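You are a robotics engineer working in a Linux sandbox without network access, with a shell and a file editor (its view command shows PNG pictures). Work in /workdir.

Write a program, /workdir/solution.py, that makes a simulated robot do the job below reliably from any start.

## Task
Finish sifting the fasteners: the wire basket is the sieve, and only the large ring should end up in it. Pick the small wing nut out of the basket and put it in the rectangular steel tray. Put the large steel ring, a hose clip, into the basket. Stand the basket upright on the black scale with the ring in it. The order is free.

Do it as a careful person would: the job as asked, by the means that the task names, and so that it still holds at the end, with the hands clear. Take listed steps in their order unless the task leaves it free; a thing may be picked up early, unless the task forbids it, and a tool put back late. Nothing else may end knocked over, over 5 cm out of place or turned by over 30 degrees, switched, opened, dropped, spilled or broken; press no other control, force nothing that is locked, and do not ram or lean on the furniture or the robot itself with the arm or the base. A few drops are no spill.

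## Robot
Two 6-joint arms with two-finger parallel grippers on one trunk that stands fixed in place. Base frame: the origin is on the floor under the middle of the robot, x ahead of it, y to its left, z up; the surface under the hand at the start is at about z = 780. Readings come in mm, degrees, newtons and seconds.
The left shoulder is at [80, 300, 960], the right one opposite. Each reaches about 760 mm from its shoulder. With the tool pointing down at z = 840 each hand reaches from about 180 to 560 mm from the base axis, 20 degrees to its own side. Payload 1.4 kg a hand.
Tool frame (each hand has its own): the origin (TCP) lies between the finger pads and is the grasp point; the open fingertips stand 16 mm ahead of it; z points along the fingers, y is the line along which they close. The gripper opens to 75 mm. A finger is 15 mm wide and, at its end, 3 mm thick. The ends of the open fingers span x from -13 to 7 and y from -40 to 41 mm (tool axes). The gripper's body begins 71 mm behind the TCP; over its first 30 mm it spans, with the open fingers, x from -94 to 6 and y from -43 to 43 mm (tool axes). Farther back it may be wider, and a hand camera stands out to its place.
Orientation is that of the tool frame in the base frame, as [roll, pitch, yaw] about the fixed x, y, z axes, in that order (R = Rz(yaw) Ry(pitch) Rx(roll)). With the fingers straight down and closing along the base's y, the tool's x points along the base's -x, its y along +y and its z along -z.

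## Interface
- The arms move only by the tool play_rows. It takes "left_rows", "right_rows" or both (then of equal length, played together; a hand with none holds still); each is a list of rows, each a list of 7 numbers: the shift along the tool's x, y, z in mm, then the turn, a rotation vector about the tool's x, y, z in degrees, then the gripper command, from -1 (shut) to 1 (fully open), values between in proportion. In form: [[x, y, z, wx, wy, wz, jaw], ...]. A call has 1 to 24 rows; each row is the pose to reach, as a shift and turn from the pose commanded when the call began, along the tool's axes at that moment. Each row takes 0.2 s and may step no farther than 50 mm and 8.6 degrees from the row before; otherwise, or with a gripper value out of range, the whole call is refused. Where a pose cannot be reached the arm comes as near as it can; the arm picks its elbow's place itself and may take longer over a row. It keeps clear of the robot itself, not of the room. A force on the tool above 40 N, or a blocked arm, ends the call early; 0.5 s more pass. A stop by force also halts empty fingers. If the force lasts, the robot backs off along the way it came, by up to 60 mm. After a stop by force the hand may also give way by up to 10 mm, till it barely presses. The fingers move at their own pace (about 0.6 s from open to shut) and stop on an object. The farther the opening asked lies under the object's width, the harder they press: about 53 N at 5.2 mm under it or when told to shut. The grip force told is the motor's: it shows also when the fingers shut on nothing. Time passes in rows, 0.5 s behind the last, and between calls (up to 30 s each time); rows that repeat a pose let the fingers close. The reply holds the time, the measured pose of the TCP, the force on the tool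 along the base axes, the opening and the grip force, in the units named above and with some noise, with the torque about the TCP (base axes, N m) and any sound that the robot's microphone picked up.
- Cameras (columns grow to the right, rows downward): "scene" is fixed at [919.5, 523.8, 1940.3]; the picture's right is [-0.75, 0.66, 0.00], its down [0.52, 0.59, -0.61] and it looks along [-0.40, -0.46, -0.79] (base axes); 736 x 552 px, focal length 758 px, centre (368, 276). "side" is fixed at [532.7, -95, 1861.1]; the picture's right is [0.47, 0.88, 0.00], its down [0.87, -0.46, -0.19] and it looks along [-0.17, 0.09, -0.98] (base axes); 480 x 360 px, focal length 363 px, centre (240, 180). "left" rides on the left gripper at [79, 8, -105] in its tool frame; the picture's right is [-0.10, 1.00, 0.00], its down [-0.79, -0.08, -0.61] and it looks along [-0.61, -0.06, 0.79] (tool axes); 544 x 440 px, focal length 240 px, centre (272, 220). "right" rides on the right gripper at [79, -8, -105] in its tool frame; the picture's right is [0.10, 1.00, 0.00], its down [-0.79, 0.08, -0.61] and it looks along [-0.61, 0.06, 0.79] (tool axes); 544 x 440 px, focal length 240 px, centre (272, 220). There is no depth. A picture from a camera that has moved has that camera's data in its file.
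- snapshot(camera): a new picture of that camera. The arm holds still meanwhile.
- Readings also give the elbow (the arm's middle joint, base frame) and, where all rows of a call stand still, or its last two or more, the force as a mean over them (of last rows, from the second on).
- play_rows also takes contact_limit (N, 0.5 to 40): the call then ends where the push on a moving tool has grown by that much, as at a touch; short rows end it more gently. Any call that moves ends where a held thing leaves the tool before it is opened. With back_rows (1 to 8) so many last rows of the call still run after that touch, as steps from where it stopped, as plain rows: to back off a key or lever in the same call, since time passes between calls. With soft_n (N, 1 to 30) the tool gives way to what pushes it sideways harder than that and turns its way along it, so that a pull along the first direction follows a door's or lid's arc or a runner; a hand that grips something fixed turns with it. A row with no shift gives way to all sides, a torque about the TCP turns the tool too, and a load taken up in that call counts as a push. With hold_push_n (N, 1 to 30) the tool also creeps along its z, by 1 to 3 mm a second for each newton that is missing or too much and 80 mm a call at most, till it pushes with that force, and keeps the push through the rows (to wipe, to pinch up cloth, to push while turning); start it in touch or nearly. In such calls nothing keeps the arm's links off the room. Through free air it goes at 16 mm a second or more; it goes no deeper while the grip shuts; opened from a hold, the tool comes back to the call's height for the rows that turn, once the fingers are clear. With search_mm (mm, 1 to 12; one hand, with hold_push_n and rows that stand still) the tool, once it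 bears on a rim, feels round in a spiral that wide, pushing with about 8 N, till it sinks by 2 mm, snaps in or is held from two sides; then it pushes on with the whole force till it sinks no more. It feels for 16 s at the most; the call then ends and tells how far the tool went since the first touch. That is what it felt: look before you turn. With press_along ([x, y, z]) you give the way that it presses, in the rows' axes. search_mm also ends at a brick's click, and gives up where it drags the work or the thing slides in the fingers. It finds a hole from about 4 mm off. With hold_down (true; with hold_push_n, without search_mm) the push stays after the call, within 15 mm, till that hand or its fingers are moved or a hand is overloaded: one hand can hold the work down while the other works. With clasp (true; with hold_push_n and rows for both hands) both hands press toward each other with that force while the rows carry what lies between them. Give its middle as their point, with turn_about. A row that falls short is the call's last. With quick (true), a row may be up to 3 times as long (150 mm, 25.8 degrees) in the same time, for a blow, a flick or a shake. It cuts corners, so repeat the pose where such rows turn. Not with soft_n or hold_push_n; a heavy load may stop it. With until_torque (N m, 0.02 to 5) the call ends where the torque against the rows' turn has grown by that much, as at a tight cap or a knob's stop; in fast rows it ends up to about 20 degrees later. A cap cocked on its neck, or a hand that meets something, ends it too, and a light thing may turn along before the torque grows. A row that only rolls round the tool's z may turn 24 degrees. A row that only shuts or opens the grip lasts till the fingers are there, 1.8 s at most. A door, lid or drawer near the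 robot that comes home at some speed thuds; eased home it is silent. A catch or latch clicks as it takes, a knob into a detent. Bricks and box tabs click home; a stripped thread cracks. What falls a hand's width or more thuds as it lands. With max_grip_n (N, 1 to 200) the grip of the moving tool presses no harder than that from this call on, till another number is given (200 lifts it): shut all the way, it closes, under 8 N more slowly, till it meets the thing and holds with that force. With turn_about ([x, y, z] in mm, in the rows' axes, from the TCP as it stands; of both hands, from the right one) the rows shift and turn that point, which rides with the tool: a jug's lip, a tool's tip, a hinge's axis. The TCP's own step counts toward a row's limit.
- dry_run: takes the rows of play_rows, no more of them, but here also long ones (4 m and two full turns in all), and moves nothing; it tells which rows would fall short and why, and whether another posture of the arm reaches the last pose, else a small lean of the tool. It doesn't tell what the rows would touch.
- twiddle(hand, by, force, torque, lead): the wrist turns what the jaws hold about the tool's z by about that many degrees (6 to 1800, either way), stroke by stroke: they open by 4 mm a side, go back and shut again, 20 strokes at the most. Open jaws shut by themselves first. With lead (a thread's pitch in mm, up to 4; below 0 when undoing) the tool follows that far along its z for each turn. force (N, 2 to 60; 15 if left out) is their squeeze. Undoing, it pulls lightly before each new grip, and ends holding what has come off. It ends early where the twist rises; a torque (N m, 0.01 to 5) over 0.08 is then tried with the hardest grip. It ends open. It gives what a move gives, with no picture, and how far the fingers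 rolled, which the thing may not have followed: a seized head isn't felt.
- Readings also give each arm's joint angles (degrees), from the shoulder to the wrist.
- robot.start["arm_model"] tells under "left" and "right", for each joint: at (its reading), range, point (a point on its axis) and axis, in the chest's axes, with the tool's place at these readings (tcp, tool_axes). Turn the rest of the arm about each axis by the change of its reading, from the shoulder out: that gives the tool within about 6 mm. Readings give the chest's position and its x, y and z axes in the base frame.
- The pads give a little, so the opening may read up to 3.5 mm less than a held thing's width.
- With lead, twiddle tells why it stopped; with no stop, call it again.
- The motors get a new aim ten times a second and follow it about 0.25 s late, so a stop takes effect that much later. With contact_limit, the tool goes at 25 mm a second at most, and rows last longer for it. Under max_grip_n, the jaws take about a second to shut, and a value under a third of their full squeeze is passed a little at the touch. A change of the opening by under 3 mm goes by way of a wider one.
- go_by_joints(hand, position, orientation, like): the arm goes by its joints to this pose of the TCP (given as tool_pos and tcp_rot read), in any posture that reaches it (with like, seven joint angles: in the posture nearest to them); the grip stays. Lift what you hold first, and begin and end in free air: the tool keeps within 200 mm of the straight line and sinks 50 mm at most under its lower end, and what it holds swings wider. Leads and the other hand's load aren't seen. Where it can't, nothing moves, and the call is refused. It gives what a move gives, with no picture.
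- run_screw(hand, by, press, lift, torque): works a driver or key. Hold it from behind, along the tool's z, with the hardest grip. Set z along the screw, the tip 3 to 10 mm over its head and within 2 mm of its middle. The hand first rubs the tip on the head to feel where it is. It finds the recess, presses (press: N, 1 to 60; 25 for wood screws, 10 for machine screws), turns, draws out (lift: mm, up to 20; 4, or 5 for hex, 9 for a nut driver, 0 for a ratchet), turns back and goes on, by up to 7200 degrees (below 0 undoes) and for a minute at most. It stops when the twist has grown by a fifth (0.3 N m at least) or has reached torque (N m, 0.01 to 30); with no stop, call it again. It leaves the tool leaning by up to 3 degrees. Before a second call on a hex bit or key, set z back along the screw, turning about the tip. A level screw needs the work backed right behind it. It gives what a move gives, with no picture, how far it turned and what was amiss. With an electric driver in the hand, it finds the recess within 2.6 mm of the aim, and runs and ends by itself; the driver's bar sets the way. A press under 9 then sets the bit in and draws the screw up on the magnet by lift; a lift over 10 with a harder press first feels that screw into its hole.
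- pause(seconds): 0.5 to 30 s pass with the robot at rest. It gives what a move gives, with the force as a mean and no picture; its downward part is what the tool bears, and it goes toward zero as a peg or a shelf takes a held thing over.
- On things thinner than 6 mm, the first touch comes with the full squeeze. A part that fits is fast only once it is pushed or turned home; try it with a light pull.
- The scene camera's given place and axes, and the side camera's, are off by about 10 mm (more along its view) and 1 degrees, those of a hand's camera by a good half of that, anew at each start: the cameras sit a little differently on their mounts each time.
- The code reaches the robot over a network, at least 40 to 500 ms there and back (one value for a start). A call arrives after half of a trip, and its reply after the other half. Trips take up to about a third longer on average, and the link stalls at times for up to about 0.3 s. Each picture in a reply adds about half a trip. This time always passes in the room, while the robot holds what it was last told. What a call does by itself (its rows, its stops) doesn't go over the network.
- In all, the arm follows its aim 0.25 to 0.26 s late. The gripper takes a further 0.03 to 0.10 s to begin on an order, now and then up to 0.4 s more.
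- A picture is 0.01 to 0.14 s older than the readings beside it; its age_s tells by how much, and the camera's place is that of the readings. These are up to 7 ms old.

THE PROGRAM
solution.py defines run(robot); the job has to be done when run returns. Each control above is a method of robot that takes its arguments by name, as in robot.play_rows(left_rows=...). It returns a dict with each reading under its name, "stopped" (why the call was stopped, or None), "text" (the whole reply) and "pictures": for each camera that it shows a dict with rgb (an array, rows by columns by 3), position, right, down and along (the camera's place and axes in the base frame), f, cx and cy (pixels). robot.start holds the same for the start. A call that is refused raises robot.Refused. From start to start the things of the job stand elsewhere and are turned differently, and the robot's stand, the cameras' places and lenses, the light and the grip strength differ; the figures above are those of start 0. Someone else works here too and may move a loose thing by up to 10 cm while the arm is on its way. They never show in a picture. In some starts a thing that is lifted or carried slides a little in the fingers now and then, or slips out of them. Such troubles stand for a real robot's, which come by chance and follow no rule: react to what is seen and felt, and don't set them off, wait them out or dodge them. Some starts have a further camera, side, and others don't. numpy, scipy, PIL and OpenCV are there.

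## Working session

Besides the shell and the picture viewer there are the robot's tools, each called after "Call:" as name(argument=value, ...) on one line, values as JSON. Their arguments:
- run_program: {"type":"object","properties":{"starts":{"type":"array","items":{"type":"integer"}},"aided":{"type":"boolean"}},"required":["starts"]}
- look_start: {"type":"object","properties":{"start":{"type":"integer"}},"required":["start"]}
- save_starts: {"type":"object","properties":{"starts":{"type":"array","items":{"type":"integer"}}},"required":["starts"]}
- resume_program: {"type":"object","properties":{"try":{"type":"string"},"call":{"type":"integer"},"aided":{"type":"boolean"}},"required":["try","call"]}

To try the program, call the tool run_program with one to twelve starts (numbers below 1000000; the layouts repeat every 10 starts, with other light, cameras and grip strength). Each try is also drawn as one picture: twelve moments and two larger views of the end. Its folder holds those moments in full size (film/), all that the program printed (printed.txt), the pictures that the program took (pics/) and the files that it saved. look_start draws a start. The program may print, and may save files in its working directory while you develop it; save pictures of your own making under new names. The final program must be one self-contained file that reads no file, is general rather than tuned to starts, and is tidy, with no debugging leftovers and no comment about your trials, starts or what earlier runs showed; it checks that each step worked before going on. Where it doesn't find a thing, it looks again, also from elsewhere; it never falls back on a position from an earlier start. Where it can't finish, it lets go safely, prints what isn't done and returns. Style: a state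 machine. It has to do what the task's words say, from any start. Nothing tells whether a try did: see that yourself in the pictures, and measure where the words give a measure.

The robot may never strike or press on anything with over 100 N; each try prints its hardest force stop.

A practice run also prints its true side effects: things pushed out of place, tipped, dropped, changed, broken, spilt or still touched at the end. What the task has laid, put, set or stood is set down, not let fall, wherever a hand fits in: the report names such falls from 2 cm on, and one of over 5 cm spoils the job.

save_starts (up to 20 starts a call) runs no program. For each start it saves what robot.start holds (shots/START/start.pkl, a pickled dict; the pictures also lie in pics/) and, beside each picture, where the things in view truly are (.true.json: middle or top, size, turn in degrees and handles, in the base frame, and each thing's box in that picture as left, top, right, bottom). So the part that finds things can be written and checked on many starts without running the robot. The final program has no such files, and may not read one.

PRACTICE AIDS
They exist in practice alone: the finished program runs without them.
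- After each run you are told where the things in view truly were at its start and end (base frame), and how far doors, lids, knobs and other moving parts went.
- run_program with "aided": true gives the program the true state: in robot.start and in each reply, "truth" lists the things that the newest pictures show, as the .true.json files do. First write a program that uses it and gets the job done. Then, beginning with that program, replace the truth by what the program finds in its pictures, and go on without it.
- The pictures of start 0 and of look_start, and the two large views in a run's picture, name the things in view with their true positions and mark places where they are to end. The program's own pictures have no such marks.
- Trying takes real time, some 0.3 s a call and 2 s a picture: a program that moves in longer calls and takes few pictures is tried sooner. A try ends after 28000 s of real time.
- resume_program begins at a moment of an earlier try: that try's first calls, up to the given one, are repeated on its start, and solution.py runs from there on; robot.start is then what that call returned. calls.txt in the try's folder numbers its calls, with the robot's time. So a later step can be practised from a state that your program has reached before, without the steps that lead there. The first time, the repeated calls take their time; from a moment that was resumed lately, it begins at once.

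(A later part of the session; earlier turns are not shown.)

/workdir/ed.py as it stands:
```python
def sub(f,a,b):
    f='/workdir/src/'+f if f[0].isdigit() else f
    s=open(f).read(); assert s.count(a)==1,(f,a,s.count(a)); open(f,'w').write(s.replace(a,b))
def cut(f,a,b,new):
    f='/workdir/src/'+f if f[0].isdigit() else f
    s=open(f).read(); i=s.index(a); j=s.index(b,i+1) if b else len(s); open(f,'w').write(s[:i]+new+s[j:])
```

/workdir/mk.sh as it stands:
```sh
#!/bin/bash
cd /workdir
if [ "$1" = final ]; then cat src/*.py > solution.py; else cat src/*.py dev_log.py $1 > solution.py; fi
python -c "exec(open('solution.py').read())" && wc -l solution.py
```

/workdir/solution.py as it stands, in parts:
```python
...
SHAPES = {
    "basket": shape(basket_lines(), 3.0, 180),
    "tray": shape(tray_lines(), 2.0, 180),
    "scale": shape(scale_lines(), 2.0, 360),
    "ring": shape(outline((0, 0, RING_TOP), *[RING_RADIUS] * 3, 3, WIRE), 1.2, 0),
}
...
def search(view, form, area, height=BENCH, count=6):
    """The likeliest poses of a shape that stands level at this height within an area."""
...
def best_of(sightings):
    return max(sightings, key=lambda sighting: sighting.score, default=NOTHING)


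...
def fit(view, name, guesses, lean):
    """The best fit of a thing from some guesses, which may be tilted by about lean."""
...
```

Call:
run_program(starts=[100,101,102,103,104,105,106,107,108,109])

```text
start 100: the program ran to its end; ended at 184 s after 143 calls; force stops 0; side effects: none; picture: runs/024_start100/film.png
truly, at the start (base frame, mm): wing nut middle [450.0, -50.0, 798.0], turned -90.0 degrees; drain tray middle [501.0, -278.0, 791.0], turned 10.0 degrees; hose clip middle [322.0, -34.0, 786.0], turned -12.0 degrees; wire basket middle [450.0, -50.0, 811.0], turned -90.0 degrees; parts scale pan top [488.0, 170.0, 798.0], turned -90.0 degrees; parts scale tare button middle [384.0, 115.0, 799.0], slid to -0.0 (shut 0.0, open 2.0); parts scale middle [470.0, 170.0, 789.0], turned -90.0 degrees
truly, at the end (base frame, mm): wing nut middle [495.0, -274.0, 794.0], turned -89.0 degrees; drain tray middle [501.0, -278.0, 791.0], turned 10.0 degrees; hose clip middle [493.0, 168.0, 812.0], turned -17.0 degrees; wire basket middle [492.0, 170.0, 829.0], turned -90.0 degrees; parts scale pan top [488.0, 170.0, 798.0], turned -90.0 degrees; parts scale tare button middle [384.0, 115.0, 799.0], slid to -0.0 (shut 0.0, open 2.0); parts scale middle [470.0, 170.0, 789.0], turned -90.0 degrees; vice jaw middle [270.0, -790.0, 850.0], slid to 0.0 (shut 0.0, open 80.0)
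truly, parts that move: parts scale tare button slides from 0 (shut) to 2 (open) mm: -0 at the start, -0 to -0 on the way, -0 at the end; vice jaw slides from 0 (shut) to 80 (open) mm: 0 at the start, 0 to 0 on the way, 0 at the end; vice screw bar turns from 0 (shut) to 200 (open) degrees: 0 at the start, 0 to 0 on the way, 0 at the end; top spares chest drawer slides from 0 (shut) to 315 (open) mm: 0 at the start, 0 to 0 on the way, 0 at the end
done: the wing nut in the tray
done: the ring in the basket
done: the basket upright on the scale

start 101: the program ran to its end; ended at 182 s after 153 calls; force stops 0; side effects: none; picture: runs/024_start101/film.png
truly, at the start (base frame, mm): wing nut middle [450.0, 0.0, 798.0], turned -90.0 degrees; drain tray middle [372.0, -209.0, 791.0], turned -174.0 degrees; hose clip middle [326.0, -25.0, 786.0], turned 17.0 degrees; wire basket middle [450.0, 0.0, 811.0], turned -90.0 degrees; parts scale pan top [488.0, 220.0, 798.0], turned -90.0 degrees; parts scale tare button middle [384.0, 165.0, 799.0], slid to -0.0 (shut 0.0, open 2.0); parts scale middle [470.0, 220.0, 789.0], turned -90.0 degrees; rusty flat bar middle [818.0, -240.0, 785.0], turned -152.0 degrees; rag middle [658.0, -652.0, 783.0], its own corners [[547.0, -552.0, 783.0], [556.0, -756.0, 783.0], [761.0, -748.0, 783.0], [753.0, -544.0, 784.0]], 100% lying open
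truly, at the end (base frame, mm): wing nut middle [371.0, -211.0, 794.0], turned -105.0 degrees; drain tray middle [372.0, -209.0, 791.0], turned -175.0 degrees; hose clip middle [493.0, 220.0, 812.0], turned 26.0 degrees; wire basket middle [489.0, 222.0, 829.0], turned -90.0 degrees; parts scale pan top [488.0, 220.0, 798.0], turned -90.0 degrees; parts scale tare button middle [384.0, 165.0, 799.0], slid to -0.0 (shut 0.0, open 2.0); parts scale middle [470.0, 220.0, 789.0], turned -90.0 degrees; vice jaw middle [270.0, -740.0, 850.0], slid to 0.0 (shut 0.0, open 80.0); vice screw bar middle [195.0, -740.0, 826.0], turned to 0.0 degrees (shut 0.0, open 200.0)
truly, parts that move: parts scale tare button slides from 0 (shut) to 2 (open) mm: -0 at the start, -0 to -0 on the way, -0 at the end; vice jaw slides from 0 (shut) to 80 (open) mm: 0 at the start, 0 to 0 on the way, 0 at the end; vice screw bar turns from 0 (shut) to 200 (open) degrees: 0 at the start, 0 to 0 on the way, 0 at the end
done: the wing nut in the tray
done: the ring in the basket
done: the basket upright on the scale

start 102: the program ran to its end; ended at 203 s after 141 calls; force stops 0; side effects: none; picture: runs/024_start102/film.png
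truly, at the start (base frame, mm): wing nut middle [400.0, 0.0, 798.0], turned -90.0 degrees; drain tray middle [333.0, -258.0, 791.0], turned -103.0 degrees; hose clip middle [255.0, -47.0, 786.0], turned -2.0 degrees; wire basket middle [400.0, 0.0, 811.0], turned -90.0 degrees; parts scale pan top [438.0, 220.0, 798.0], turned -90.0 degrees; parts scale tare button middle [334.0, 165.0, 799.0], slid to -0.0 (shut 0.0, open 2.0); parts scale middle [420.0, 220.0, 789.0], turned -90.0 degrees
truly, at the end (base frame, mm): wing nut middle [332.0, -262.0, 794.0], turned -103.0 degrees; drain tray middle [333.0, -258.0, 791.0], turned -103.0 degrees; hose clip middle [436.0, 219.0, 812.0], turned -90.0 degrees; wire basket middle [437.0, 221.0, 829.0], turned -89.0 degrees; parts scale pan top [438.0, 220.0, 798.0], turned -90.0 degrees; parts scale tare button middle [334.0, 165.0, 799.0], slid to -0.0 (shut 0.0, open 2.0); parts scale middle [420.0, 220.0, 789.0], turned -90.0 degrees; vice jaw middle [219.0, -740.0, 850.0], slid to 0.0 (shut 0.0, open 80.0); sooty piston middle [645.0, 450.0, 819.0], turned -50.0 degrees
truly, parts that move: parts scale tare button slides from 0 (shut) to 2 (open) mm: -0 at the start, -0 to -0 on the way, -0 at the end; vice jaw slides from 0 (shut) to 80 (open) mm: 0 at the start, 0 to 0 on the way, 0 at the end
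done: the wing nut in the tray
done: the ring in the basket
done: the basket upright on the scale

start 103: the program ran to its end; ended at 196 s after 152 calls; force stops 0; side effects: none; picture: runs/024_start103/film.png
truly, at the start (base frame, mm): wing nut middle [500.0, 50.0, 798.0], turned -90.0 degrees; drain tray middle [464.0, -224.0, 791.0], turned -166.0 degrees; hose clip middle [375.0, -16.0, 786.0], turned -85.0 degrees; wire basket middle [500.0, 50.0, 811.0], turned -90.0 degrees; parts scale pan top [538.0, 270.0, 798.0], turned -90.0 degrees; parts scale tare button middle [434.0, 215.0, 799.0], slid to -0.0 (shut 0.0, open 2.0); parts scale middle [520.0, 270.0, 789.0], turned -90.0 degrees; vice jaw middle [320.0, -690.0, 850.0], slid to 0.0 (shut 0.0, open 80.0); rag middle [708.0, -602.0, 783.0], its own corners [[597.0, -502.0, 783.0], [606.0, -706.0, 783.0], [811.0, -698.0, 783.0], [803.0, -494.0, 784.0]], 100% lying open
truly, at the end (base frame, mm): wing nut middle [467.0, -225.0, 794.0], turned -91.0 degrees; drain tray middle [464.0, -224.0, 791.0], turned -167.0 degrees; hose clip middle [538.0, 269.0, 812.0], turned -93.0 degrees; wire basket middle [540.0, 270.0, 829.0], turned -90.0 degrees; parts scale pan top [538.0, 270.0, 798.0], turned -90.0 degrees; parts scale tare button middle [434.0, 215.0, 799.0], slid to -0.0 (shut 0.0, open 2.0); vice jaw middle [320.0, -690.0, 850.0], slid to 0.0 (shut 0.0, open 80.0); vice screw bar middle [245.0, -690.0, 826.0], turned to 0.0 degrees (shut 0.0, open 200.0); parts scale middle [520.0, 270.0, 789.0], turned -90.0 degrees
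truly, parts that move: parts scale tare button slides from 0 (shut) to 2 (open) mm: -0 at the start, -0 to -0 on the way, -0 at the end; vice jaw slides from 0 (shut) to 80 (open) mm: 0 at the start, 0 to 0 on the way, 0 at the end; vice screw bar turns from 0 (shut) to 200 (open) degrees: 0 at the start, 0 to 0 on the way, 0 at the end
done: the wing nut in the tray
done: the ring in the basket
done: the basket upright on the scale

start 104: the program ran to its end; ended at 200 s after 151 calls; force stops 0; side effects: none; picture: runs/024_start104/film.png
truly, at the start (base frame, mm): wing nut middle [450.0, -50.0, 798.0], turned -90.0 degrees; drain tray middle [493.0, -321.0, 791.0], turned 62.0 degrees; hose clip middle [294.0, 144.0, 786.0], turned -154.0 degrees; wire basket middle [450.0, -50.0, 811.0], turned -90.0 degrees; parts scale pan top [488.0, 170.0, 798.0], turned -90.0 degrees; parts scale tare button middle [384.0, 115.0, 799.0], slid to -0.0 (shut 0.0, open 2.0); parts scale middle [470.0, 170.0, 789.0], turned -90.0 degrees
truly, at the end (base frame, mm): wing nut middle [491.0, -323.0, 794.0], turned -105.0 degrees; drain tray middle [493.0, -321.0, 791.0], turned 62.0 degrees; hose clip middle [498.0, 172.0, 812.0], turned 147.0 degrees; wire basket middle [492.0, 171.0, 829.0], turned -89.0 degrees; parts scale pan top [488.0, 170.0, 798.0], turned -90.0 degrees; parts scale tare button middle [384.0, 115.0, 799.0], slid to -0.0 (shut 0.0, open 2.0); parts scale middle [470.0, 170.0, 789.0], turned -90.0 degrees; vice jaw middle [270.0, -790.0, 850.0], slid to 0.0 (shut 0.0, open 80.0); vice screw bar middle [195.0, -790.0, 826.0], turned to 0.0 degrees (shut 0.0, open 200.0)
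truly, parts that move: parts scale tare button slides from 0 (shut) to 2 (open) mm: -0 at the start, -0 to -0 on the way, -0 at the end; vice jaw slides from 0 (shut) to 80 (open) mm: 0 at the start, 0 to 0 on the way, 0 at the end; vice screw bar turns from 0 (shut) to 200 (open) degrees: 0 at the start, 0 to 0 on the way, 0 at the end
done: the wing nut in the tray
done: the ring in the basket
done: the basket upright on the scale

start 105: the program ran to its end; ended at 203 s after 153 calls; force stops 0; side effects: none; picture: runs/024_start105/film.png
truly, at the start (base frame, mm): wing nut middle [400.0, 0.0, 798.0], turned -90.0 degrees; drain tray middle [438.0, -259.0, 791.0], turned -97.0 degrees; hose clip middle [252.0, 161.0, 786.0], turned -22.0 degrees; wire basket middle [400.0, 0.0, 811.0], turned -90.0 degrees; parts scale pan top [438.0, 220.0, 798.0], turned -90.0 degrees; parts scale tare button middle [334.0, 165.0, 799.0], slid to -0.0 (shut 0.0, open 2.0); parts scale middle [420.0, 220.0, 789.0], turned -90.0 degrees; rusty flat bar middle [768.0, -240.0, 785.0], turned -152.0 degrees; pale bristled brush middle [793.0, -274.0, 841.0], turned 54.0 degrees; dark bristled brush middle [815.0, -401.0, 786.0], turned 163.0 degrees; rag middle [608.0, -652.0, 783.0], its own corners [[497.0, -552.0, 783.0], [506.0, -756.0, 783.0], [711.0, -748.0, 783.0], [703.0, -544.0, 784.0]], 100% lying open
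truly, at the end (base frame, mm): wing nut middle [437.0, -261.0, 794.0], turned -94.0 degrees; drain tray middle [438.0, -259.0, 791.0], turned -97.0 degrees; hose clip middle [449.0, 220.0, 812.0], turned 52.0 degrees; wire basket middle [440.0, 221.0, 829.0], turned -90.0 degrees; parts scale pan top [438.0, 220.0, 798.0], turned -90.0 degrees; parts scale tare button middle [334.0, 165.0, 799.0], slid to -0.0 (shut 0.0, open 2.0); parts scale middle [420.0, 220.0, 789.0], turned -90.0 degrees; vice jaw middle [220.0, -740.0, 850.0], slid to 0.0 (shut 0.0, open 80.0); vice screw bar middle [145.0, -740.0, 826.0], turned to 0.0 degrees (shut 0.0, open 200.0); sooty piston middle [645.0, 450.0, 819.0], turned -50.0 degrees
truly, parts that move: parts scale tare button slides from 0 (shut) to 2 (open) mm: -0 at the start, -0 to -0 on the way, -0 at the end; vice jaw slides from 0 (shut) to 80 (open) mm: 0 at the start, 0 to 0 on the way, 0 at the end; vice screw bar turns from 0 (shut) to 200 (open) degrees: 0 at the start, 0 to 0 on the way, 0 at the end
done: the wing nut in the tray
done: the ring in the basket
done: the basket upright on the scale

start 106: the program ran to its end; ended at 186 s after 146 calls; force stops 0; side effects: none; picture: runs/024_start106/film.png
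truly, at the start (base frame, mm): wing nut middle [450.0, 0.0, 798.0], turned -90.0 degrees; drain tray middle [396.0, -302.0, 791.0], turned -95.0 degrees; hose clip middle [358.0, -64.0, 786.0], turned 84.0 degrees; wire basket middle [450.0, 0.0, 811.0], turned -90.0 degrees; parts scale pan top [488.0, 220.0, 798.0], turned -90.0 degrees; parts scale tare button middle [384.0, 165.0, 799.0], slid to -0.0 (shut 0.0, open 2.0); parts scale middle [470.0, 220.0, 789.0], turned -90.0 degrees
truly, at the end (base frame, mm): wing nut middle [395.0, -307.0, 794.0], turned -106.0 degrees; drain tray middle [396.0, -302.0, 791.0], turned -95.0 degrees; hose clip middle [498.0, 221.0, 812.0], turned 123.0 degrees; wire basket middle [491.0, 221.0, 829.0], turned -89.0 degrees; parts scale pan top [488.0, 220.0, 798.0], turned -90.0 degrees; parts scale tare button middle [384.0, 165.0, 799.0], slid to -0.0 (shut 0.0, open 2.0); parts scale middle [470.0, 220.0, 789.0], turned -90.0 degrees; vice jaw middle [269.0, -740.0, 850.0], slid to 0.0 (shut 0.0, open 80.0); vice screw bar middle [195.0, -740.0, 826.0], turned to 0.0 degrees (shut 0.0, open 200.0)
truly, parts that move: parts scale tare button slides from 0 (shut) to 2 (open) mm: -0 at the start, -0 to -0 on the way, -0 at the end; vice jaw slides from 0 (shut) to 80 (open) mm: 0 at the start, 0 to 0 on the way, 0 at the end; vice screw bar turns from 0 (shut) to 200 (open) degrees: 0 at the start, 0 to 0 on the way, 0 at the end
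done: the wing nut in the tray
done: the ring in the basket
done: the basket upright on the scale

start 107: the program ran to its end; ended at 214 s after 147 calls; force stops 0; side effects: none; picture: runs/024_start107/film.png
truly, at the start (base frame, mm): wing nut middle [450.0, -50.0, 798.0], turned -90.0 degrees; drain tray middle [520.0, -326.0, 791.0], turned 42.0 degrees; hose clip middle [299.0, 51.0, 786.0], turned 37.0 degrees; wire basket middle [450.0, -50.0, 811.0], turned -90.0 degrees; parts scale pan top [488.0, 170.0, 798.0], turned -90.0 degrees; parts scale tare button middle [384.0, 115.0, 799.0], slid to -0.0 (shut 0.0, open 2.0); parts scale middle [470.0, 170.0, 789.0], turned -90.0 degrees
truly, at the end (base frame, mm): wing nut middle [520.0, -326.0, 794.0], turned -108.0 degrees; drain tray middle [520.0, -326.0, 791.0], turned 42.0 degrees; hose clip middle [497.0, 168.0, 812.0], turned 90.0 degrees; wire basket middle [490.0, 173.0, 829.0], turned -89.0 degrees; parts scale pan top [488.0, 170.0, 798.0], turned -90.0 degrees; parts scale tare button middle [384.0, 115.0, 799.0], slid to -0.0 (shut 0.0, open 2.0); parts scale middle [470.0, 170.0, 789.0], turned -90.0 degrees; vice jaw middle [269.0, -790.0, 850.0], slid to 0.0 (shut 0.0, open 80.0); vice screw bar middle [195.0, -790.0, 826.0], turned to 0.0 degrees (shut 0.0, open 200.0)
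truly, parts that move: parts scale tare button slides from 0 (shut) to 2 (open) mm: -0 at the start, -0 to -0 on the way, -0 at the end; vice jaw slides from 0 (shut) to 80 (open) mm: 0 at the start, 0 to 0 on the way, 0 at the end; vice screw bar turns from 0 (shut) to 200 (open) degrees: 0 at the start, 0 to 0 on the way, 0 at the end
done: the wing nut in the tray
done: the ring in the basket
done: the basket upright on the scale

start 108: the program ran to its end; ended at 206 s after 147 calls; force stops 0; side effects: none; picture: runs/024_start108/film.png
truly, at the start (base frame, mm): wing nut middle [500.0, -50.0, 798.0], turned -90.0 degrees; drain tray middle [442.0, -304.0, 791.0], turned -1.0 degrees; hose clip middle [391.0, -117.0, 786.0], turned 132.0 degrees; wire basket middle [500.0, -50.0, 811.0], turned -90.0 degrees; parts scale pan top [538.0, 170.0, 798.0], turned -90.0 degrees; parts scale tare button middle [434.0, 115.0, 799.0], slid to -0.0 (shut 0.0, open 2.0); parts scale middle [520.0, 170.0, 789.0], turned -90.0 degrees
truly, at the end (base frame, mm): wing nut middle [440.0, -310.0, 794.0], turned -104.0 degrees; drain tray middle [442.0, -304.0, 791.0], turned -1.0 degrees; hose clip middle [544.0, 172.0, 812.0], turned 125.0 degrees; wire basket middle [539.0, 172.0, 829.0], turned -90.0 degrees; parts scale pan top [538.0, 170.0, 798.0], turned -90.0 degrees; parts scale tare button middle [434.0, 115.0, 799.0], slid to -0.0 (shut 0.0, open 2.0); parts scale middle [520.0, 170.0, 789.0], turned -90.0 degrees
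truly, parts that move: parts scale tare button slides from 0 (shut) to 2 (open) mm: -0 at the start, -0 to -0 on the way, -0 at the end
done: the wing nut in the tray
done: the ring in the basket
done: the basket upright on the scale

start 109: the program ran to its end; ended at 185 s after 148 calls; force stops 0; side effects: none; picture: runs/024_start109/film.png
truly, at the start (base frame, mm): wing nut middle [500.0, -50.0, 798.0], turned -90.0 degrees; drain tray middle [454.0, -299.0, 791.0], turned 89.0 degrees; hose clip middle [381.0, -92.0, 786.0], turned -75.0 degrees; wire basket middle [500.0, -50.0, 811.0], turned -90.0 degrees; parts scale pan top [538.0, 170.0, 798.0], turned -90.0 degrees; parts scale tare button middle [434.0, 115.0, 799.0], slid to -0.0 (shut 0.0, open 2.0); parts scale middle [520.0, 170.0, 789.0], turned -90.0 degrees
truly, at the end (base frame, mm): wing nut middle [453.0, -305.0, 794.0], turned -88.0 degrees; drain tray middle [454.0, -299.0, 791.0], turned 89.0 degrees; hose clip middle [539.0, 165.0, 812.0], turned -86.0 degrees; wire basket middle [540.0, 167.0, 829.0], turned -90.0 degrees; parts scale pan top [538.0, 170.0, 798.0], turned -90.0 degrees; parts scale tare button middle [434.0, 115.0, 799.0], slid to -0.0 (shut 0.0, open 2.0); parts scale middle [520.0, 170.0, 789.0], turned -90.0 degrees
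truly, parts that move: parts scale tare button slides from 0 (shut) to 2 (open) mm: -0 at the start, -0 to -0 on the way, -0 at the end
done: the wing nut in the tray
done: the ring in the basket
done: the basket upright on the scale
```

View /workdir/runs/024_start105/film.png

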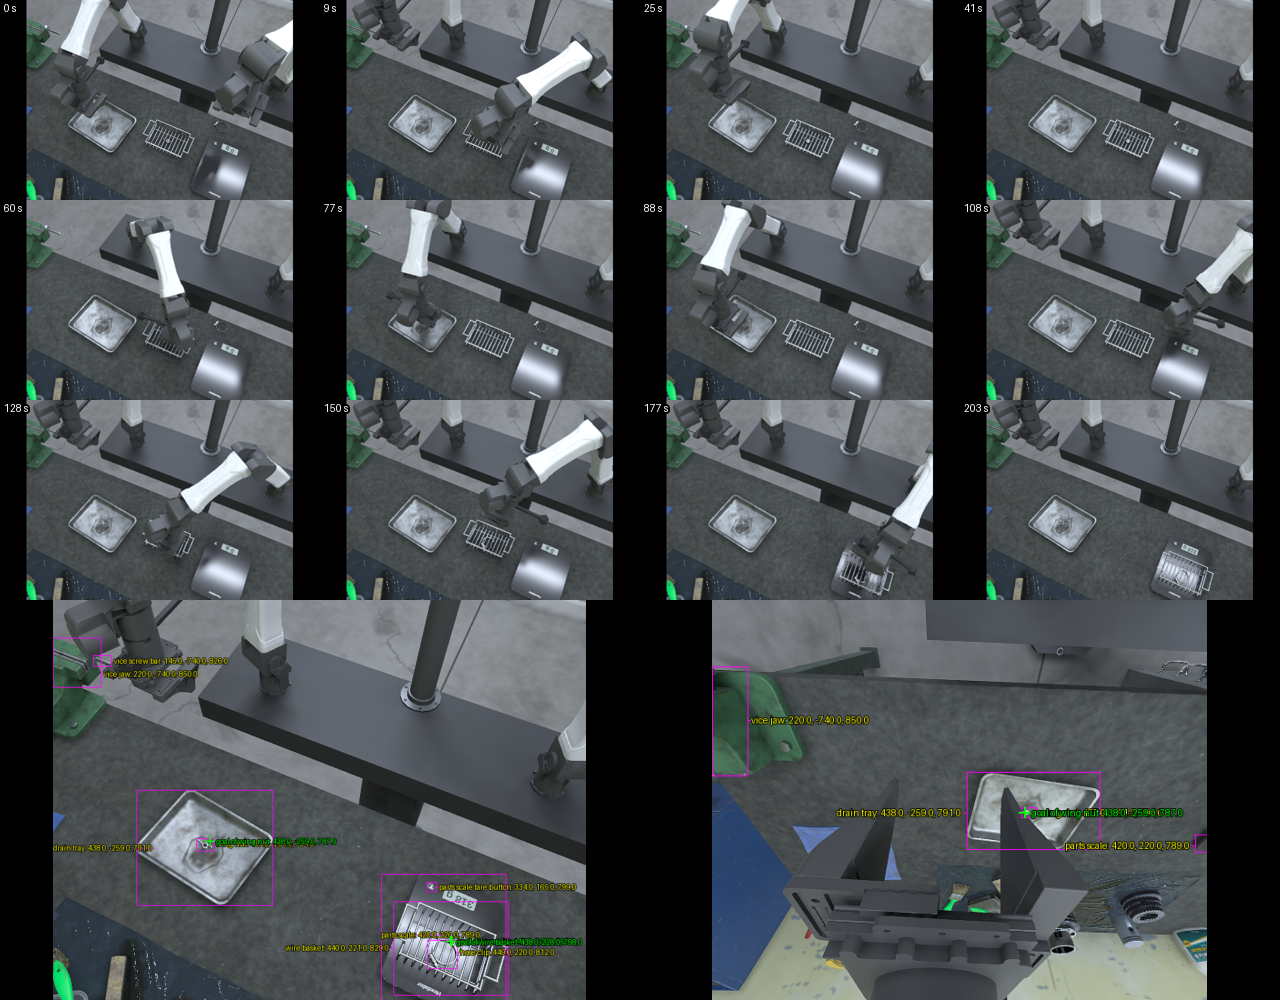

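```bash
cd /workdir && ls runs/024_start105 runs/024_start105/film; ls runs/024_start105/pics | tail -6; tail -3 runs/024_start105/calls.txt | cut -c1-200; sed -n 80,92p src/65_world.py
```

```text
runs/024_start105:
calls.txt
film
film.png
pics
printed.txt
solution.py

runs/024_start105/film:
00_0s.png
01_9s.png
02_25s.png
03_41s.png
04_60s.png
05_77s.png
06_88s.png
07_108s.png
08_128s.png
09_150s.png
10_177s.png
11_203s.png
173_right.json
173_right.png
176_left.json
176_left.png
179_left.json
179_left.png
151 200.5 s play_rows
152 200.6 s snapshot
153 203.4 s play_rows
                return scan(view, self.band_sighting, spot, reach, 0.6)
            return self.flat_ring(view, *best)
        known = [self[name]] if name in self else []
        if name == "basket":
            best = fit(view, name, known, 4)
            for height in (BENCH, BENCH + SCALE_TOP):
                if best.score < 0.6:
                    best = best_of([best, fit(view, name, search(view, SHAPES[name], area, height), 4)])
            return best
        guesses = search(view, SHAPES[name], area) + known
        return best_of(self.bench_sighting(view, name, guess) for guess in guesses)

    def update_from(self, view, name, spot=None, reach=130):
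```

```bash
cd /workdir && python - <<'E'
from ed import *
sub('src/65_world.py','''                    best = best_of([best, fit(view, name, search(view, SHAPES[name], area, height), 4)])''','''                    guesses = search(view, SHAPES[name], area, height)
                    best = best_of([best, fit(view, name, guesses, 4)])''')
E
./mk.sh final; cp solution.py bak/final_025.py
```

```text
1404 solution.py
```

Call:
run_program(starts=[2310,4471,5592,6713,7834,8955,10076,21197,32318,43439,54561,65683])

```text
start 2310: the program ran to its end; ended at 233 s after 155 calls; force stops 0; side effects: none; picture: runs/025_start2310/film.png
truly, at the start (base frame, mm): wing nut middle [450.0, -50.0, 798.0], turned -90.0 degrees; drain tray middle [501.0, -278.0, 791.0], turned 10.0 degrees; hose clip middle [322.0, -34.0, 786.0], turned -12.0 degrees; wire basket middle [450.0, -50.0, 811.0], turned -90.0 degrees; parts scale pan top [488.0, 170.0, 798.0], turned -90.0 degrees; parts scale tare button middle [384.0, 115.0, 799.0], slid to -0.0 (shut 0.0, open 2.0); parts scale middle [470.0, 170.0, 789.0], turned -90.0 degrees
truly, at the end (base frame, mm): wing nut middle [502.0, -277.0, 794.0], turned -90.0 degrees; drain tray middle [501.0, -278.0, 791.0], turned 10.0 degrees; hose clip middle [492.0, 169.0, 811.0], turned 0.0 degrees; wire basket middle [490.0, 170.0, 829.0], turned -89.0 degrees; parts scale pan top [488.0, 170.0, 798.0], turned -90.0 degrees; parts scale tare button middle [384.0, 115.0, 799.0], slid to -0.0 (shut 0.0, open 2.0); parts scale middle [470.0, 170.0, 789.0], turned -90.0 degrees; vice jaw middle [269.0, -790.0, 850.0], slid to 0.0 (shut 0.0, open 80.0); vice screw bar middle [195.0, -790.0, 826.0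], turned to 0.0 degrees (shut 0.0, open 200.0)
truly, parts that move: parts scale tare button slides from 0 (shut) to 2 (open) mm: -0 at the start, -0 to -0 on the way, -0 at the end; vice jaw slides from 0 (shut) to 80 (open) mm: 0 at the start, 0 to 0 on the way, 0 at the end; vice screw bar turns from 0 (shut) to 200 (open) degrees: 0 at the start, 0 to 0 on the way, 0 at the end
done: the wing nut in the tray
done: the ring in the basket
done: the basket upright on the scale

start 4471: the program ran to its end; ended at 229 s after 151 calls; force stops 0; side effects: none; picture: runs/025_start4471/film.png
truly, at the start (base frame, mm): wing nut middle [450.0, 0.0, 798.0], turned -90.0 degrees; drain tray middle [372.0, -209.0, 791.0], turned -175.0 degrees; hose clip middle [326.0, -25.0, 786.0], turned 17.0 degrees; wire basket middle [450.0, 0.0, 811.0], turned -90.0 degrees; parts scale pan top [488.0, 220.0, 798.0], turned -90.0 degrees; parts scale tare button middle [384.0, 165.0, 799.0], slid to -0.0 (shut 0.0, open 2.0); parts scale middle [470.0, 220.0, 789.0], turned -90.0 degrees
truly, at the end (base frame, mm): wing nut middle [372.0, -213.0, 794.0], turned -89.0 degrees; drain tray middle [372.0, -209.0, 791.0], turned -175.0 degrees; hose clip middle [493.0, 223.0, 812.0], turned 29.0 degrees; wire basket middle [488.0, 224.0, 829.0], turned -89.0 degrees; parts scale pan top [488.0, 220.0, 798.0], turned -90.0 degrees; parts scale tare button middle [384.0, 165.0, 799.0], slid to -0.0 (shut 0.0, open 2.0); parts scale middle [470.0, 220.0, 789.0], turned -90.0 degrees; vice jaw middle [269.0, -740.0, 850.0], slid to 0.0 (shut 0.0, open 80.0); vice screw bar middle [195.0, -740.0, 826.0], turned to 0.0 degrees (shut 0.0, open 200.0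)
truly, parts that move: parts scale tare button slides from 0 (shut) to 2 (open) mm: -0 at the start, -0 to -0 on the way, -0 at the end; vice jaw slides from 0 (shut) to 80 (open) mm: 0 at the start, 0 to 0 on the way, 0 at the end; vice screw bar turns from 0 (shut) to 200 (open) degrees: 0 at the start, 0 to 0 on the way, 0 at the end
done: the wing nut in the tray
done: the ring in the basket
done: the basket upright on the scale

start 5592: the program ran to its end; ended at 198 s after 140 calls; force stops 0; side effects: none; picture: runs/025_start5592/film.png
truly, at the start (base frame, mm): wing nut middle [400.0, 0.0, 798.0], turned -90.0 degrees; drain tray middle [333.0, -258.0, 791.0], turned -103.0 degrees; hose clip middle [255.0, -47.0, 786.0], turned -2.0 degrees; wire basket middle [400.0, 0.0, 811.0], turned -90.0 degrees; parts scale pan top [438.0, 220.0, 798.0], turned -90.0 degrees; parts scale tare button middle [334.0, 165.0, 799.0], slid to -0.0 (shut 0.0, open 2.0); parts scale middle [420.0, 220.0, 789.0], turned -90.0 degrees
truly, at the end (base frame, mm): wing nut middle [331.0, -260.0, 794.0], turned -107.0 degrees; drain tray middle [333.0, -258.0, 791.0], turned -103.0 degrees; hose clip middle [439.0, 220.0, 812.0], turned -89.0 degrees; wire basket middle [440.0, 222.0, 829.0], turned -89.0 degrees; parts scale pan top [438.0, 220.0, 798.0], turned -90.0 degrees; parts scale tare button middle [334.0, 165.0, 799.0], slid to -0.0 (shut 0.0, open 2.0); parts scale middle [420.0, 220.0, 789.0], turned -90.0 degrees; vice jaw middle [220.0, -740.0, 850.0], slid to 0.0 (shut 0.0, open 80.0); sooty piston middle [645.0, 450.0, 819.0], turned -50.0 degrees
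truly, parts that move: parts scale tare button slides from 0 (shut) to 2 (open) mm: -0 at the start, -0 to -0 on the way, -0 at the end; vice jaw slides from 0 (shut) to 80 (open) mm: 0 at the start, 0 to 0 on the way, 0 at the end
done: the wing nut in the tray
done: the ring in the basket
done: the basket upright on the scale

start 6713: the program ran to its end; ended at 187 s after 151 calls; force stops 0; side effects: none; picture: runs/025_start6713/film.png
truly, at the start (base frame, mm): wing nut middle [500.0, 50.0, 798.0], turned -90.0 degrees; drain tray middle [464.0, -224.0, 791.0], turned -166.0 degrees; hose clip middle [375.0, -16.0, 786.0], turned -85.0 degrees; wire basket middle [500.0, 50.0, 811.0], turned -90.0 degrees; parts scale pan top [538.0, 270.0, 798.0], turned -90.0 degrees; parts scale tare button middle [434.0, 215.0, 799.0], slid to -0.0 (shut 0.0, open 2.0); parts scale middle [520.0, 270.0, 789.0], turned -90.0 degrees; vice jaw middle [320.0, -690.0, 850.0], slid to 0.0 (shut 0.0, open 80.0); vice screw bar middle [245.0, -690.0, 826.0], turned to 0.0 degrees (shut 0.0, open 200.0); rag middle [708.0, -602.0, 783.0], its own corners [[597.0, -502.0, 783.0], [606.0, -706.0, 783.0], [811.0, -698.0, 783.0], [803.0, -494.0, 784.0]], 100% lying open
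truly, at the end (base frame, mm): wing nut middle [464.0, -222.0, 794.0], turned -76.0 degrees; drain tray middle [464.0, -224.0, 791.0], turned -167.0 degrees; hose clip middle [538.0, 268.0, 812.0], turned -91.0 degrees; wire basket middle [539.0, 269.0, 829.0], turned -89.0 degrees; parts scale pan top [538.0, 270.0, 798.0], turned -90.0 degrees; parts scale tare button middle [434.0, 215.0, 799.0], slid to -0.0 (shut 0.0, open 2.0); vice jaw middle [320.0, -690.0, 850.0], slid to 0.0 (shut 0.0, open 80.0); vice screw bar middle [245.0, -690.0, 826.0], turned to 0.0 degrees (shut 0.0, open 200.0); parts scale middle [520.0, 270.0, 789.0], turned -90.0 degrees
truly, parts that move: parts scale tare button slides from 0 (shut) to 2 (open) mm: -0 at the start, -0 to -0 on the way, -0 at the end; vice jaw slides from 0 (shut) to 80 (open) mm: 0 at the start, 0 to 0 on the way, 0 at the end; vice screw bar turns from 0 (shut) to 200 (open) degrees: 0 at the start, 0 to 0 on the way, 0 at the end
done: the wing nut in the tray
done: the ring in the basket
done: the basket upright on the scale

start 7834: the program ran to its end; ended at 217 s after 142 calls; force stops 0; side effects: none; picture: runs/025_start7834/film.png
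truly, at the start (base frame, mm): wing nut middle [450.0, -50.0, 798.0], turned -90.0 degrees; drain tray middle [493.0, -321.0, 791.0], turned 62.0 degrees; hose clip middle [294.0, 144.0, 786.0], turned -154.0 degrees; wire basket middle [450.0, -50.0, 811.0], turned -90.0 degrees; parts scale pan top [488.0, 170.0, 798.0], turned -90.0 degrees; parts scale tare button middle [384.0, 115.0, 799.0], slid to -0.0 (shut 0.0, open 2.0); parts scale middle [470.0, 170.0, 789.0], turned -90.0 degrees
truly, at the end (base frame, mm): wing nut middle [492.0, -322.0, 794.0], turned -90.0 degrees; drain tray middle [493.0, -321.0, 791.0], turned 62.0 degrees; hose clip middle [489.0, 171.0, 812.0], turned -96.0 degrees; wire basket middle [490.0, 170.0, 829.0], turned -90.0 degrees; parts scale pan top [488.0, 170.0, 798.0], turned -90.0 degrees; parts scale tare button middle [384.0, 115.0, 799.0], slid to -0.0 (shut 0.0, open 2.0); parts scale middle [470.0, 170.0, 789.0], turned -90.0 degrees; vice jaw middle [269.0, -790.0, 850.0], slid to 0.0 (shut 0.0, open 80.0); vice screw bar middle [195.0, -790.0, 826.0], turned to 0.0 degrees (shut 0.0, open 200.0)
truly, parts that move: parts scale tare button slides from 0 (shut) to 2 (open) mm: -0 at the start, -0 to -0 on the way, -0 at the end; vice jaw slides from 0 (shut) to 80 (open) mm: 0 at the start, 0 to 0 on the way, 0 at the end; vice screw bar turns from 0 (shut) to 200 (open) degrees: 0 at the start, 0 to 0 on the way, 0 at the end
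done: the wing nut in the tray
done: the ring in the basket
done: the basket upright on the scale

start 8955: the program ran to its end; ended at 212 s after 141 calls; force stops 0; side effects: none; picture: runs/025_start8955/film.png
truly, at the start (base frame, mm): wing nut middle [400.0, 0.0, 798.0], turned -90.0 degrees; drain tray middle [438.0, -259.0, 791.0], turned -97.0 degrees; hose clip middle [252.0, 161.0, 786.0], turned -22.0 degrees; wire basket middle [400.0, 0.0, 811.0], turned -90.0 degrees; parts scale pan top [438.0, 220.0, 798.0], turned -90.0 degrees; parts scale middle [420.0, 220.0, 789.0], turned -90.0 degrees; parts scale tare button middle [334.0, 165.0, 799.0], slid to -0.0 (shut 0.0, open 2.0); sooty piston middle [645.0, 450.0, 819.0], turned -50.0 degrees; gudgeon pin middle [640.0, 510.0, 805.0], turned -90.0 degrees; top spares chest drawer middle [388.0, 470.0, 537.0], slid to 0.0 (shut 0.0, open 315.0); rusty flat bar middle [768.0, -240.0, 785.0], turned -152.0 degrees; smallest gear middle [780.0, 156.0, 825.0], turned -62.0 degrees; largest gear middle [775.0, 160.0, 786.0], turned -80.0 degrees; small gear middle [780.0, 157.0, 812.0], turned -85.0 degrees; pale bristled brush middle [793.0, -274.0, 841.0], turned 54.0 degrees; large gear middle [781.0, 159.0, 799.0], turned -40.0 degrees
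truly, at the end (base frame, mm): wing nut middle [440.0, -262.0, 794.0], turned -77.0 degrees; drain tray middle [438.0, -259.0, 791.0], turned -97.0 degrees; hose clip middle [444.0, 221.0, 812.0], turned 71.0 degrees; wire basket middle [438.0, 221.0, 829.0], turned -89.0 degrees; parts scale pan top [438.0, 220.0, 798.0], turned -90.0 degrees; parts scale tare button middle [334.0, 165.0, 799.0], slid to -0.0 (shut 0.0, open 2.0); parts scale middle [420.0, 220.0, 789.0], turned -90.0 degrees; vice jaw middle [220.0, -740.0, 850.0], slid to 0.0 (shut 0.0, open 80.0); vice screw bar middle [145.0, -740.0, 826.0], turned to 0.0 degrees (shut 0.0, open 200.0); sooty piston middle [645.0, 450.0, 819.0], turned -50.0 degrees
truly, parts that move: parts scale tare button slides from 0 (shut) to 2 (open) mm: -0 at the start, -0 to -0 on the way, -0 at the end; top spares chest drawer slides from 0 (shut) to 315 (open) mm: 0 at the start, 0 to 0 on the way, 0 at the end; vice jaw slides from 0 (shut) to 80 (open) mm: 0 at the start, 0 to 0 on the way, 0 at the end; vice screw bar turns from 0 (shut) to 200 (open) degrees: 0 at the start, 0 to 0 on the way, 0 at the end
done: the wing nut in the tray
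done: the ring in the basket
done: the basket upright on the scale

start 10076: the program ran to its end; ended at 214 s after 142 calls; force stops 0; side effects: none; picture: runs/025_start10076/film.png
truly, at the start (base frame, mm): wing nut middle [450.0, 0.0, 798.0], turned -90.0 degrees; drain tray middle [396.0, -302.0, 791.0], turned -95.0 degrees; hose clip middle [358.0, -64.0, 786.0], turned 84.0 degrees; wire basket middle [450.0, 0.0, 811.0], turned -90.0 degrees; parts scale pan top [488.0, 220.0, 798.0], turned -90.0 degrees; parts scale tare button middle [384.0, 165.0, 799.0], slid to -0.0 (shut 0.0, open 2.0); parts scale middle [470.0, 220.0, 789.0], turned -90.0 degrees
truly, at the end (base frame, mm): wing nut middle [395.0, -306.0, 794.0], turned -105.0 degrees; drain tray middle [396.0, -302.0, 791.0], turned -95.0 degrees; hose clip middle [497.0, 223.0, 812.0], turned 73.0 degrees; wire basket middle [490.0, 220.0, 829.0], turned -90.0 degrees; parts scale pan top [488.0, 220.0, 798.0], turned -90.0 degrees; parts scale tare button middle [384.0, 165.0, 799.0], slid to -0.0 (shut 0.0, open 2.0); parts scale middle [470.0, 220.0, 789.0], turned -90.0 degrees; vice jaw middle [269.0, -740.0, 850.0], slid to 0.0 (shut 0.0, open 80.0); vice screw bar middle [195.0, -740.0, 826.0], turned to 0.0 degrees (shut 0.0, open 200.0)
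truly, parts that move: parts scale tare button slides from 0 (shut) to 2 (open) mm: -0 at the start, -0 to -0 on the way, -0 at the end; vice jaw slides from 0 (shut) to 80 (open) mm: 0 at the start, 0 to 0 on the way, 0 at the end; vice screw bar turns from 0 (shut) to 200 (open) degrees: 0 at the start, 0 to 0 on the way, 0 at the end; top spares chest drawer slides from 0 (shut) to 315 (open) mm: 0 at the start, 0 to 0 on the way, 0 at the end
done: the wing nut in the tray
done: the ring in the basket
done: the basket upright on the scale

start 21197: the program ran to its end; ended at 193 s after 149 calls; force stops 0; side effects: none; picture: runs/025_start21197/film.png
truly, at the start (base frame, mm): wing nut middle [450.0, -50.0, 798.0], turned -90.0 degrees; drain tray middle [520.0, -326.0, 791.0], turned 42.0 degrees; hose clip middle [299.0, 51.0, 786.0], turned 37.0 degrees; wire basket middle [450.0, -50.0, 811.0], turned -90.0 degrees; parts scale pan top [488.0, 170.0, 798.0], turned -90.0 degrees; parts scale tare button middle [384.0, 115.0, 799.0], slid to -0.0 (shut 0.0, open 2.0); parts scale middle [470.0, 170.0, 789.0], turned -90.0 degrees
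truly, at the end (base frame, mm): wing nut middle [521.0, -328.0, 794.0], turned -105.0 degrees; drain tray middle [519.0, -325.0, 791.0], turned 42.0 degrees; hose clip middle [498.0, 172.0, 812.0], turned 86.0 degrees; wire basket middle [491.0, 172.0, 829.0], turned -89.0 degrees; parts scale pan top [488.0, 170.0, 798.0], turned -90.0 degrees; parts scale tare button middle [384.0, 115.0, 799.0], slid to -0.0 (shut 0.0, open 2.0); parts scale middle [470.0, 170.0, 789.0], turned -90.0 degrees; vice jaw middle [269.0, -790.0, 850.0], slid to 0.0 (shut 0.0, open 80.0); vice screw bar middle [195.0, -790.0, 826.0], turned to 0.0 degrees (shut 0.0, open 200.0)
truly, parts that move: parts scale tare button slides from 0 (shut) to 2 (open) mm: -0 at the start, -0 to -0 on the way, -0 at the end; vice jaw slides from 0 (shut) to 80 (open) mm: 0 at the start, 0 to 0 on the way, 0 at the end; vice screw bar turns from 0 (shut) to 200 (open) degrees: 0 at the start, 0 to 0 on the way, 0 at the end
done: the wing nut in the tray
done: the ring in the basket
done: the basket upright on the scale

start 32318: the program ran to its end; ended at 184 s after 138 calls; force stops 0; side effects: none; picture: runs/025_start32318/film.png
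truly, at the start (base frame, mm): wing nut middle [500.0, -50.0, 798.0], turned -90.0 degrees; drain tray middle [442.0, -304.0, 791.0], turned -1.0 degrees; hose clip middle [391.0, -117.0, 786.0], turned 132.0 degrees; wire basket middle [500.0, -50.0, 811.0], turned -90.0 degrees; parts scale pan top [538.0, 170.0, 798.0], turned -90.0 degrees; parts scale tare button middle [434.0, 115.0, 799.0], slid to -0.0 (shut 0.0, open 2.0); parts scale middle [520.0, 170.0, 789.0], turned -90.0 degrees
truly, at the end (base frame, mm): wing nut middle [440.0, -308.0, 794.0], turned -90.0 degrees; drain tray middle [442.0, -304.0, 791.0], turned -1.0 degrees; hose clip middle [548.0, 170.0, 812.0], turned 119.0 degrees; wire basket middle [541.0, 170.0, 829.0], turned -89.0 degrees; parts scale pan top [538.0, 170.0, 798.0], turned -90.0 degrees; parts scale tare button middle [434.0, 115.0, 799.0], slid to -0.0 (shut 0.0, open 2.0); parts scale middle [520.0, 170.0, 789.0], turned -90.0 degrees; vice jaw middle [320.0, -790.0, 850.0], slid to 0.0 (shut 0.0, open 80.0); vice screw bar middle [245.0, -790.0, 826.0], turned to 0.0 degrees (shut 0.0, open 200.0)
truly, parts that move: parts scale tare button slides from 0 (shut) to 2 (open) mm: -0 at the start, -0 to -0 on the way, -0 at the end; vice jaw slides from 0 (shut) to 80 (open) mm: 0 at the start, 0 to 0 on the way, 0 at the end; vice screw bar turns from 0 (shut) to 200 (open) degrees: 0 at the start, 0 to 0 on the way, 0 at the end
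done: the wing nut in the tray
done: the ring in the basket
done: the basket upright on the scale

start 43439: the program ran to its end; ended at 195 s after 158 calls; force stops 0; side effects: none; picture: runs/025_start43439/film.png
truly, at the start (base frame, mm): wing nut middle [500.0, -50.0, 798.0], turned -90.0 degrees; drain tray middle [454.0, -299.0, 791.0], turned 89.0 degrees; hose clip middle [381.0, -92.0, 786.0], turned -75.0 degrees; wire basket middle [500.0, -50.0, 811.0], turned -90.0 degrees; parts scale pan top [538.0, 170.0, 798.0], turned -90.0 degrees; parts scale tare button middle [434.0, 115.0, 799.0], slid to -0.0 (shut 0.0, open 2.0); parts scale middle [520.0, 170.0, 789.0], turned -90.0 degrees
truly, at the end (base frame, mm): wing nut middle [452.0, -304.0, 794.0], turned -88.0 degrees; drain tray middle [454.0, -299.0, 791.0], turned 89.0 degrees; hose clip middle [539.0, 163.0, 812.0], turned -86.0 degrees; wire basket middle [539.0, 166.0, 829.0], turned -91.0 degrees; parts scale pan top [538.0, 170.0, 798.0], turned -90.0 degrees; parts scale tare button middle [434.0, 115.0, 799.0], slid to -0.0 (shut 0.0, open 2.0); vice jaw middle [319.0, -790.0, 850.0], slid to 0.0 (shut 0.0, open 80.0); vice screw bar middle [245.0, -790.0, 826.0], turned to 0.0 degrees (shut 0.0, open 200.0); parts scale middle [520.0, 170.0, 789.0], turned -90.0 degrees
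truly, parts that move: parts scale tare button slides from 0 (shut) to 2 (open) mm: -0 at the start, -0 to -0 on the way, -0 at the end; vice jaw slides from 0 (shut) to 80 (open) mm: 0 at the start, 0 to 0 on the way, 0 at the end; vice screw bar turns from 0 (shut) to 200 (open) degrees: 0 at the start, 0 to 0 on the way, 0 at the end
done: the wing nut in the tray
done: the ring in the basket
done: the basket upright on the scale

start 54561: the program ran to its end; ended at 243 s after 148 calls; force stops 0; side effects: none; picture: runs/025_start54561/film.png
truly, at the start (base frame, mm): wing nut middle [450.0, 0.0, 798.0], turned -90.0 degrees; drain tray middle [372.0, -209.0, 791.0], turned -174.0 degrees; hose clip middle [326.0, -25.0, 786.0], turned 17.0 degrees; wire basket middle [450.0, 0.0, 811.0], turned -90.0 degrees; parts scale pan top [488.0, 220.0, 798.0], turned -90.0 degrees; parts scale tare button middle [384.0, 165.0, 799.0], slid to -0.0 (shut 0.0, open 2.0); parts scale middle [470.0, 220.0, 789.0], turned -90.0 degrees; rusty flat bar middle [818.0, -240.0, 785.0], turned -152.0 degrees; rag middle [658.0, -652.0, 783.0], its own corners [[547.0, -552.0, 783.0], [556.0, -756.0, 783.0], [761.0, -748.0, 783.0], [753.0, -544.0, 784.0]], 100% lying open
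truly, at the end (base frame, mm): wing nut middle [373.0, -212.0, 794.0], turned -88.0 degrees; drain tray middle [372.0, -209.0, 791.0], turned -175.0 degrees; hose clip middle [497.0, 224.0, 812.0], turned 36.0 degrees; wire basket middle [489.0, 225.0, 829.0], turned -89.0 degrees; parts scale pan top [488.0, 220.0, 798.0], turned -90.0 degrees; parts scale tare button middle [384.0, 165.0, 799.0], slid to -0.0 (shut 0.0, open 2.0); parts scale middle [470.0, 220.0, 789.0], turned -90.0 degrees; vice jaw middle [270.0, -740.0, 850.0], slid to 0.0 (shut 0.0, open 80.0); vice screw bar middle [195.0, -740.0, 826.0], turned to 0.0 degrees (shut 0.0, open 200.0)
truly, parts that move: parts scale tare button slides from 0 (shut) to 2 (open) mm: -0 at the start, -0 to -0 on the way, -0 at the end; vice jaw slides from 0 (shut) to 80 (open) mm: 0 at the start, 0 to 0 on the way, 0 at the end; vice screw bar turns from 0 (shut) to 200 (open) degrees: 0 at the start, 0 to 0 on the way, 0 at the end
done: the wing nut in the tray
done: the ring in the basket
done: the basket upright on the scale

start 65683: the program ran to its end; ended at 188 s after 155 calls; force stops 0; side effects: none; picture: runs/025_start65683/film.png
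truly, at the start (base frame, mm): wing nut middle [500.0, 50.0, 798.0], turned -90.0 degrees; drain tray middle [464.0, -224.0, 791.0], turned -166.0 degrees; hose clip middle [375.0, -16.0, 786.0], turned -85.0 degrees; wire basket middle [500.0, 50.0, 811.0], turned -90.0 degrees; parts scale pan top [538.0, 270.0, 798.0], turned -90.0 degrees; parts scale tare button middle [434.0, 215.0, 799.0], slid to -0.0 (shut 0.0, open 2.0); parts scale middle [520.0, 270.0, 789.0], turned -90.0 degrees; vice jaw middle [320.0, -690.0, 850.0], slid to 0.0 (shut 0.0, open 80.0); vice screw bar middle [245.0, -690.0, 826.0], turned to 0.0 degrees (shut 0.0, open 200.0); rag middle [708.0, -602.0, 783.0], its own corners [[597.0, -502.0, 783.0], [606.0, -706.0, 783.0], [811.0, -698.0, 783.0], [803.0, -494.0, 784.0]], 100% lying open
truly, at the end (base frame, mm): wing nut middle [466.0, -226.0, 794.0], turned -91.0 degrees; drain tray middle [464.0, -224.0, 791.0], turned -167.0 degrees; hose clip middle [538.0, 266.0, 812.0], turned -94.0 degrees; wire basket middle [540.0, 268.0, 829.0], turned -90.0 degrees; parts scale pan top [538.0, 270.0, 798.0], turned -90.0 degrees; parts scale tare button middle [434.0, 215.0, 799.0], slid to -0.0 (shut 0.0, open 2.0); vice jaw middle [320.0, -690.0, 850.0], slid to 0.0 (shut 0.0, open 80.0); vice screw bar middle [245.0, -690.0, 826.0], turned to 0.0 degrees (shut 0.0, open 200.0); parts scale middle [520.0, 270.0, 789.0], turned -90.0 degrees
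truly, parts that move: parts scale tare button slides from 0 (shut) to 2 (open) mm: -0 at the start, -0 to -0 on the way, -0 at the end; vice jaw slides from 0 (shut) to 80 (open) mm: 0 at the start, 0 to 0 on the way, 0 at the end; vice screw bar turns from 0 (shut) to 200 (open) degrees: 0 at the start, 0 to 0 on the way, 0 at the end
done: the wing nut in the tray
done: the ring in the basket
done: the basket upright on the scale
```

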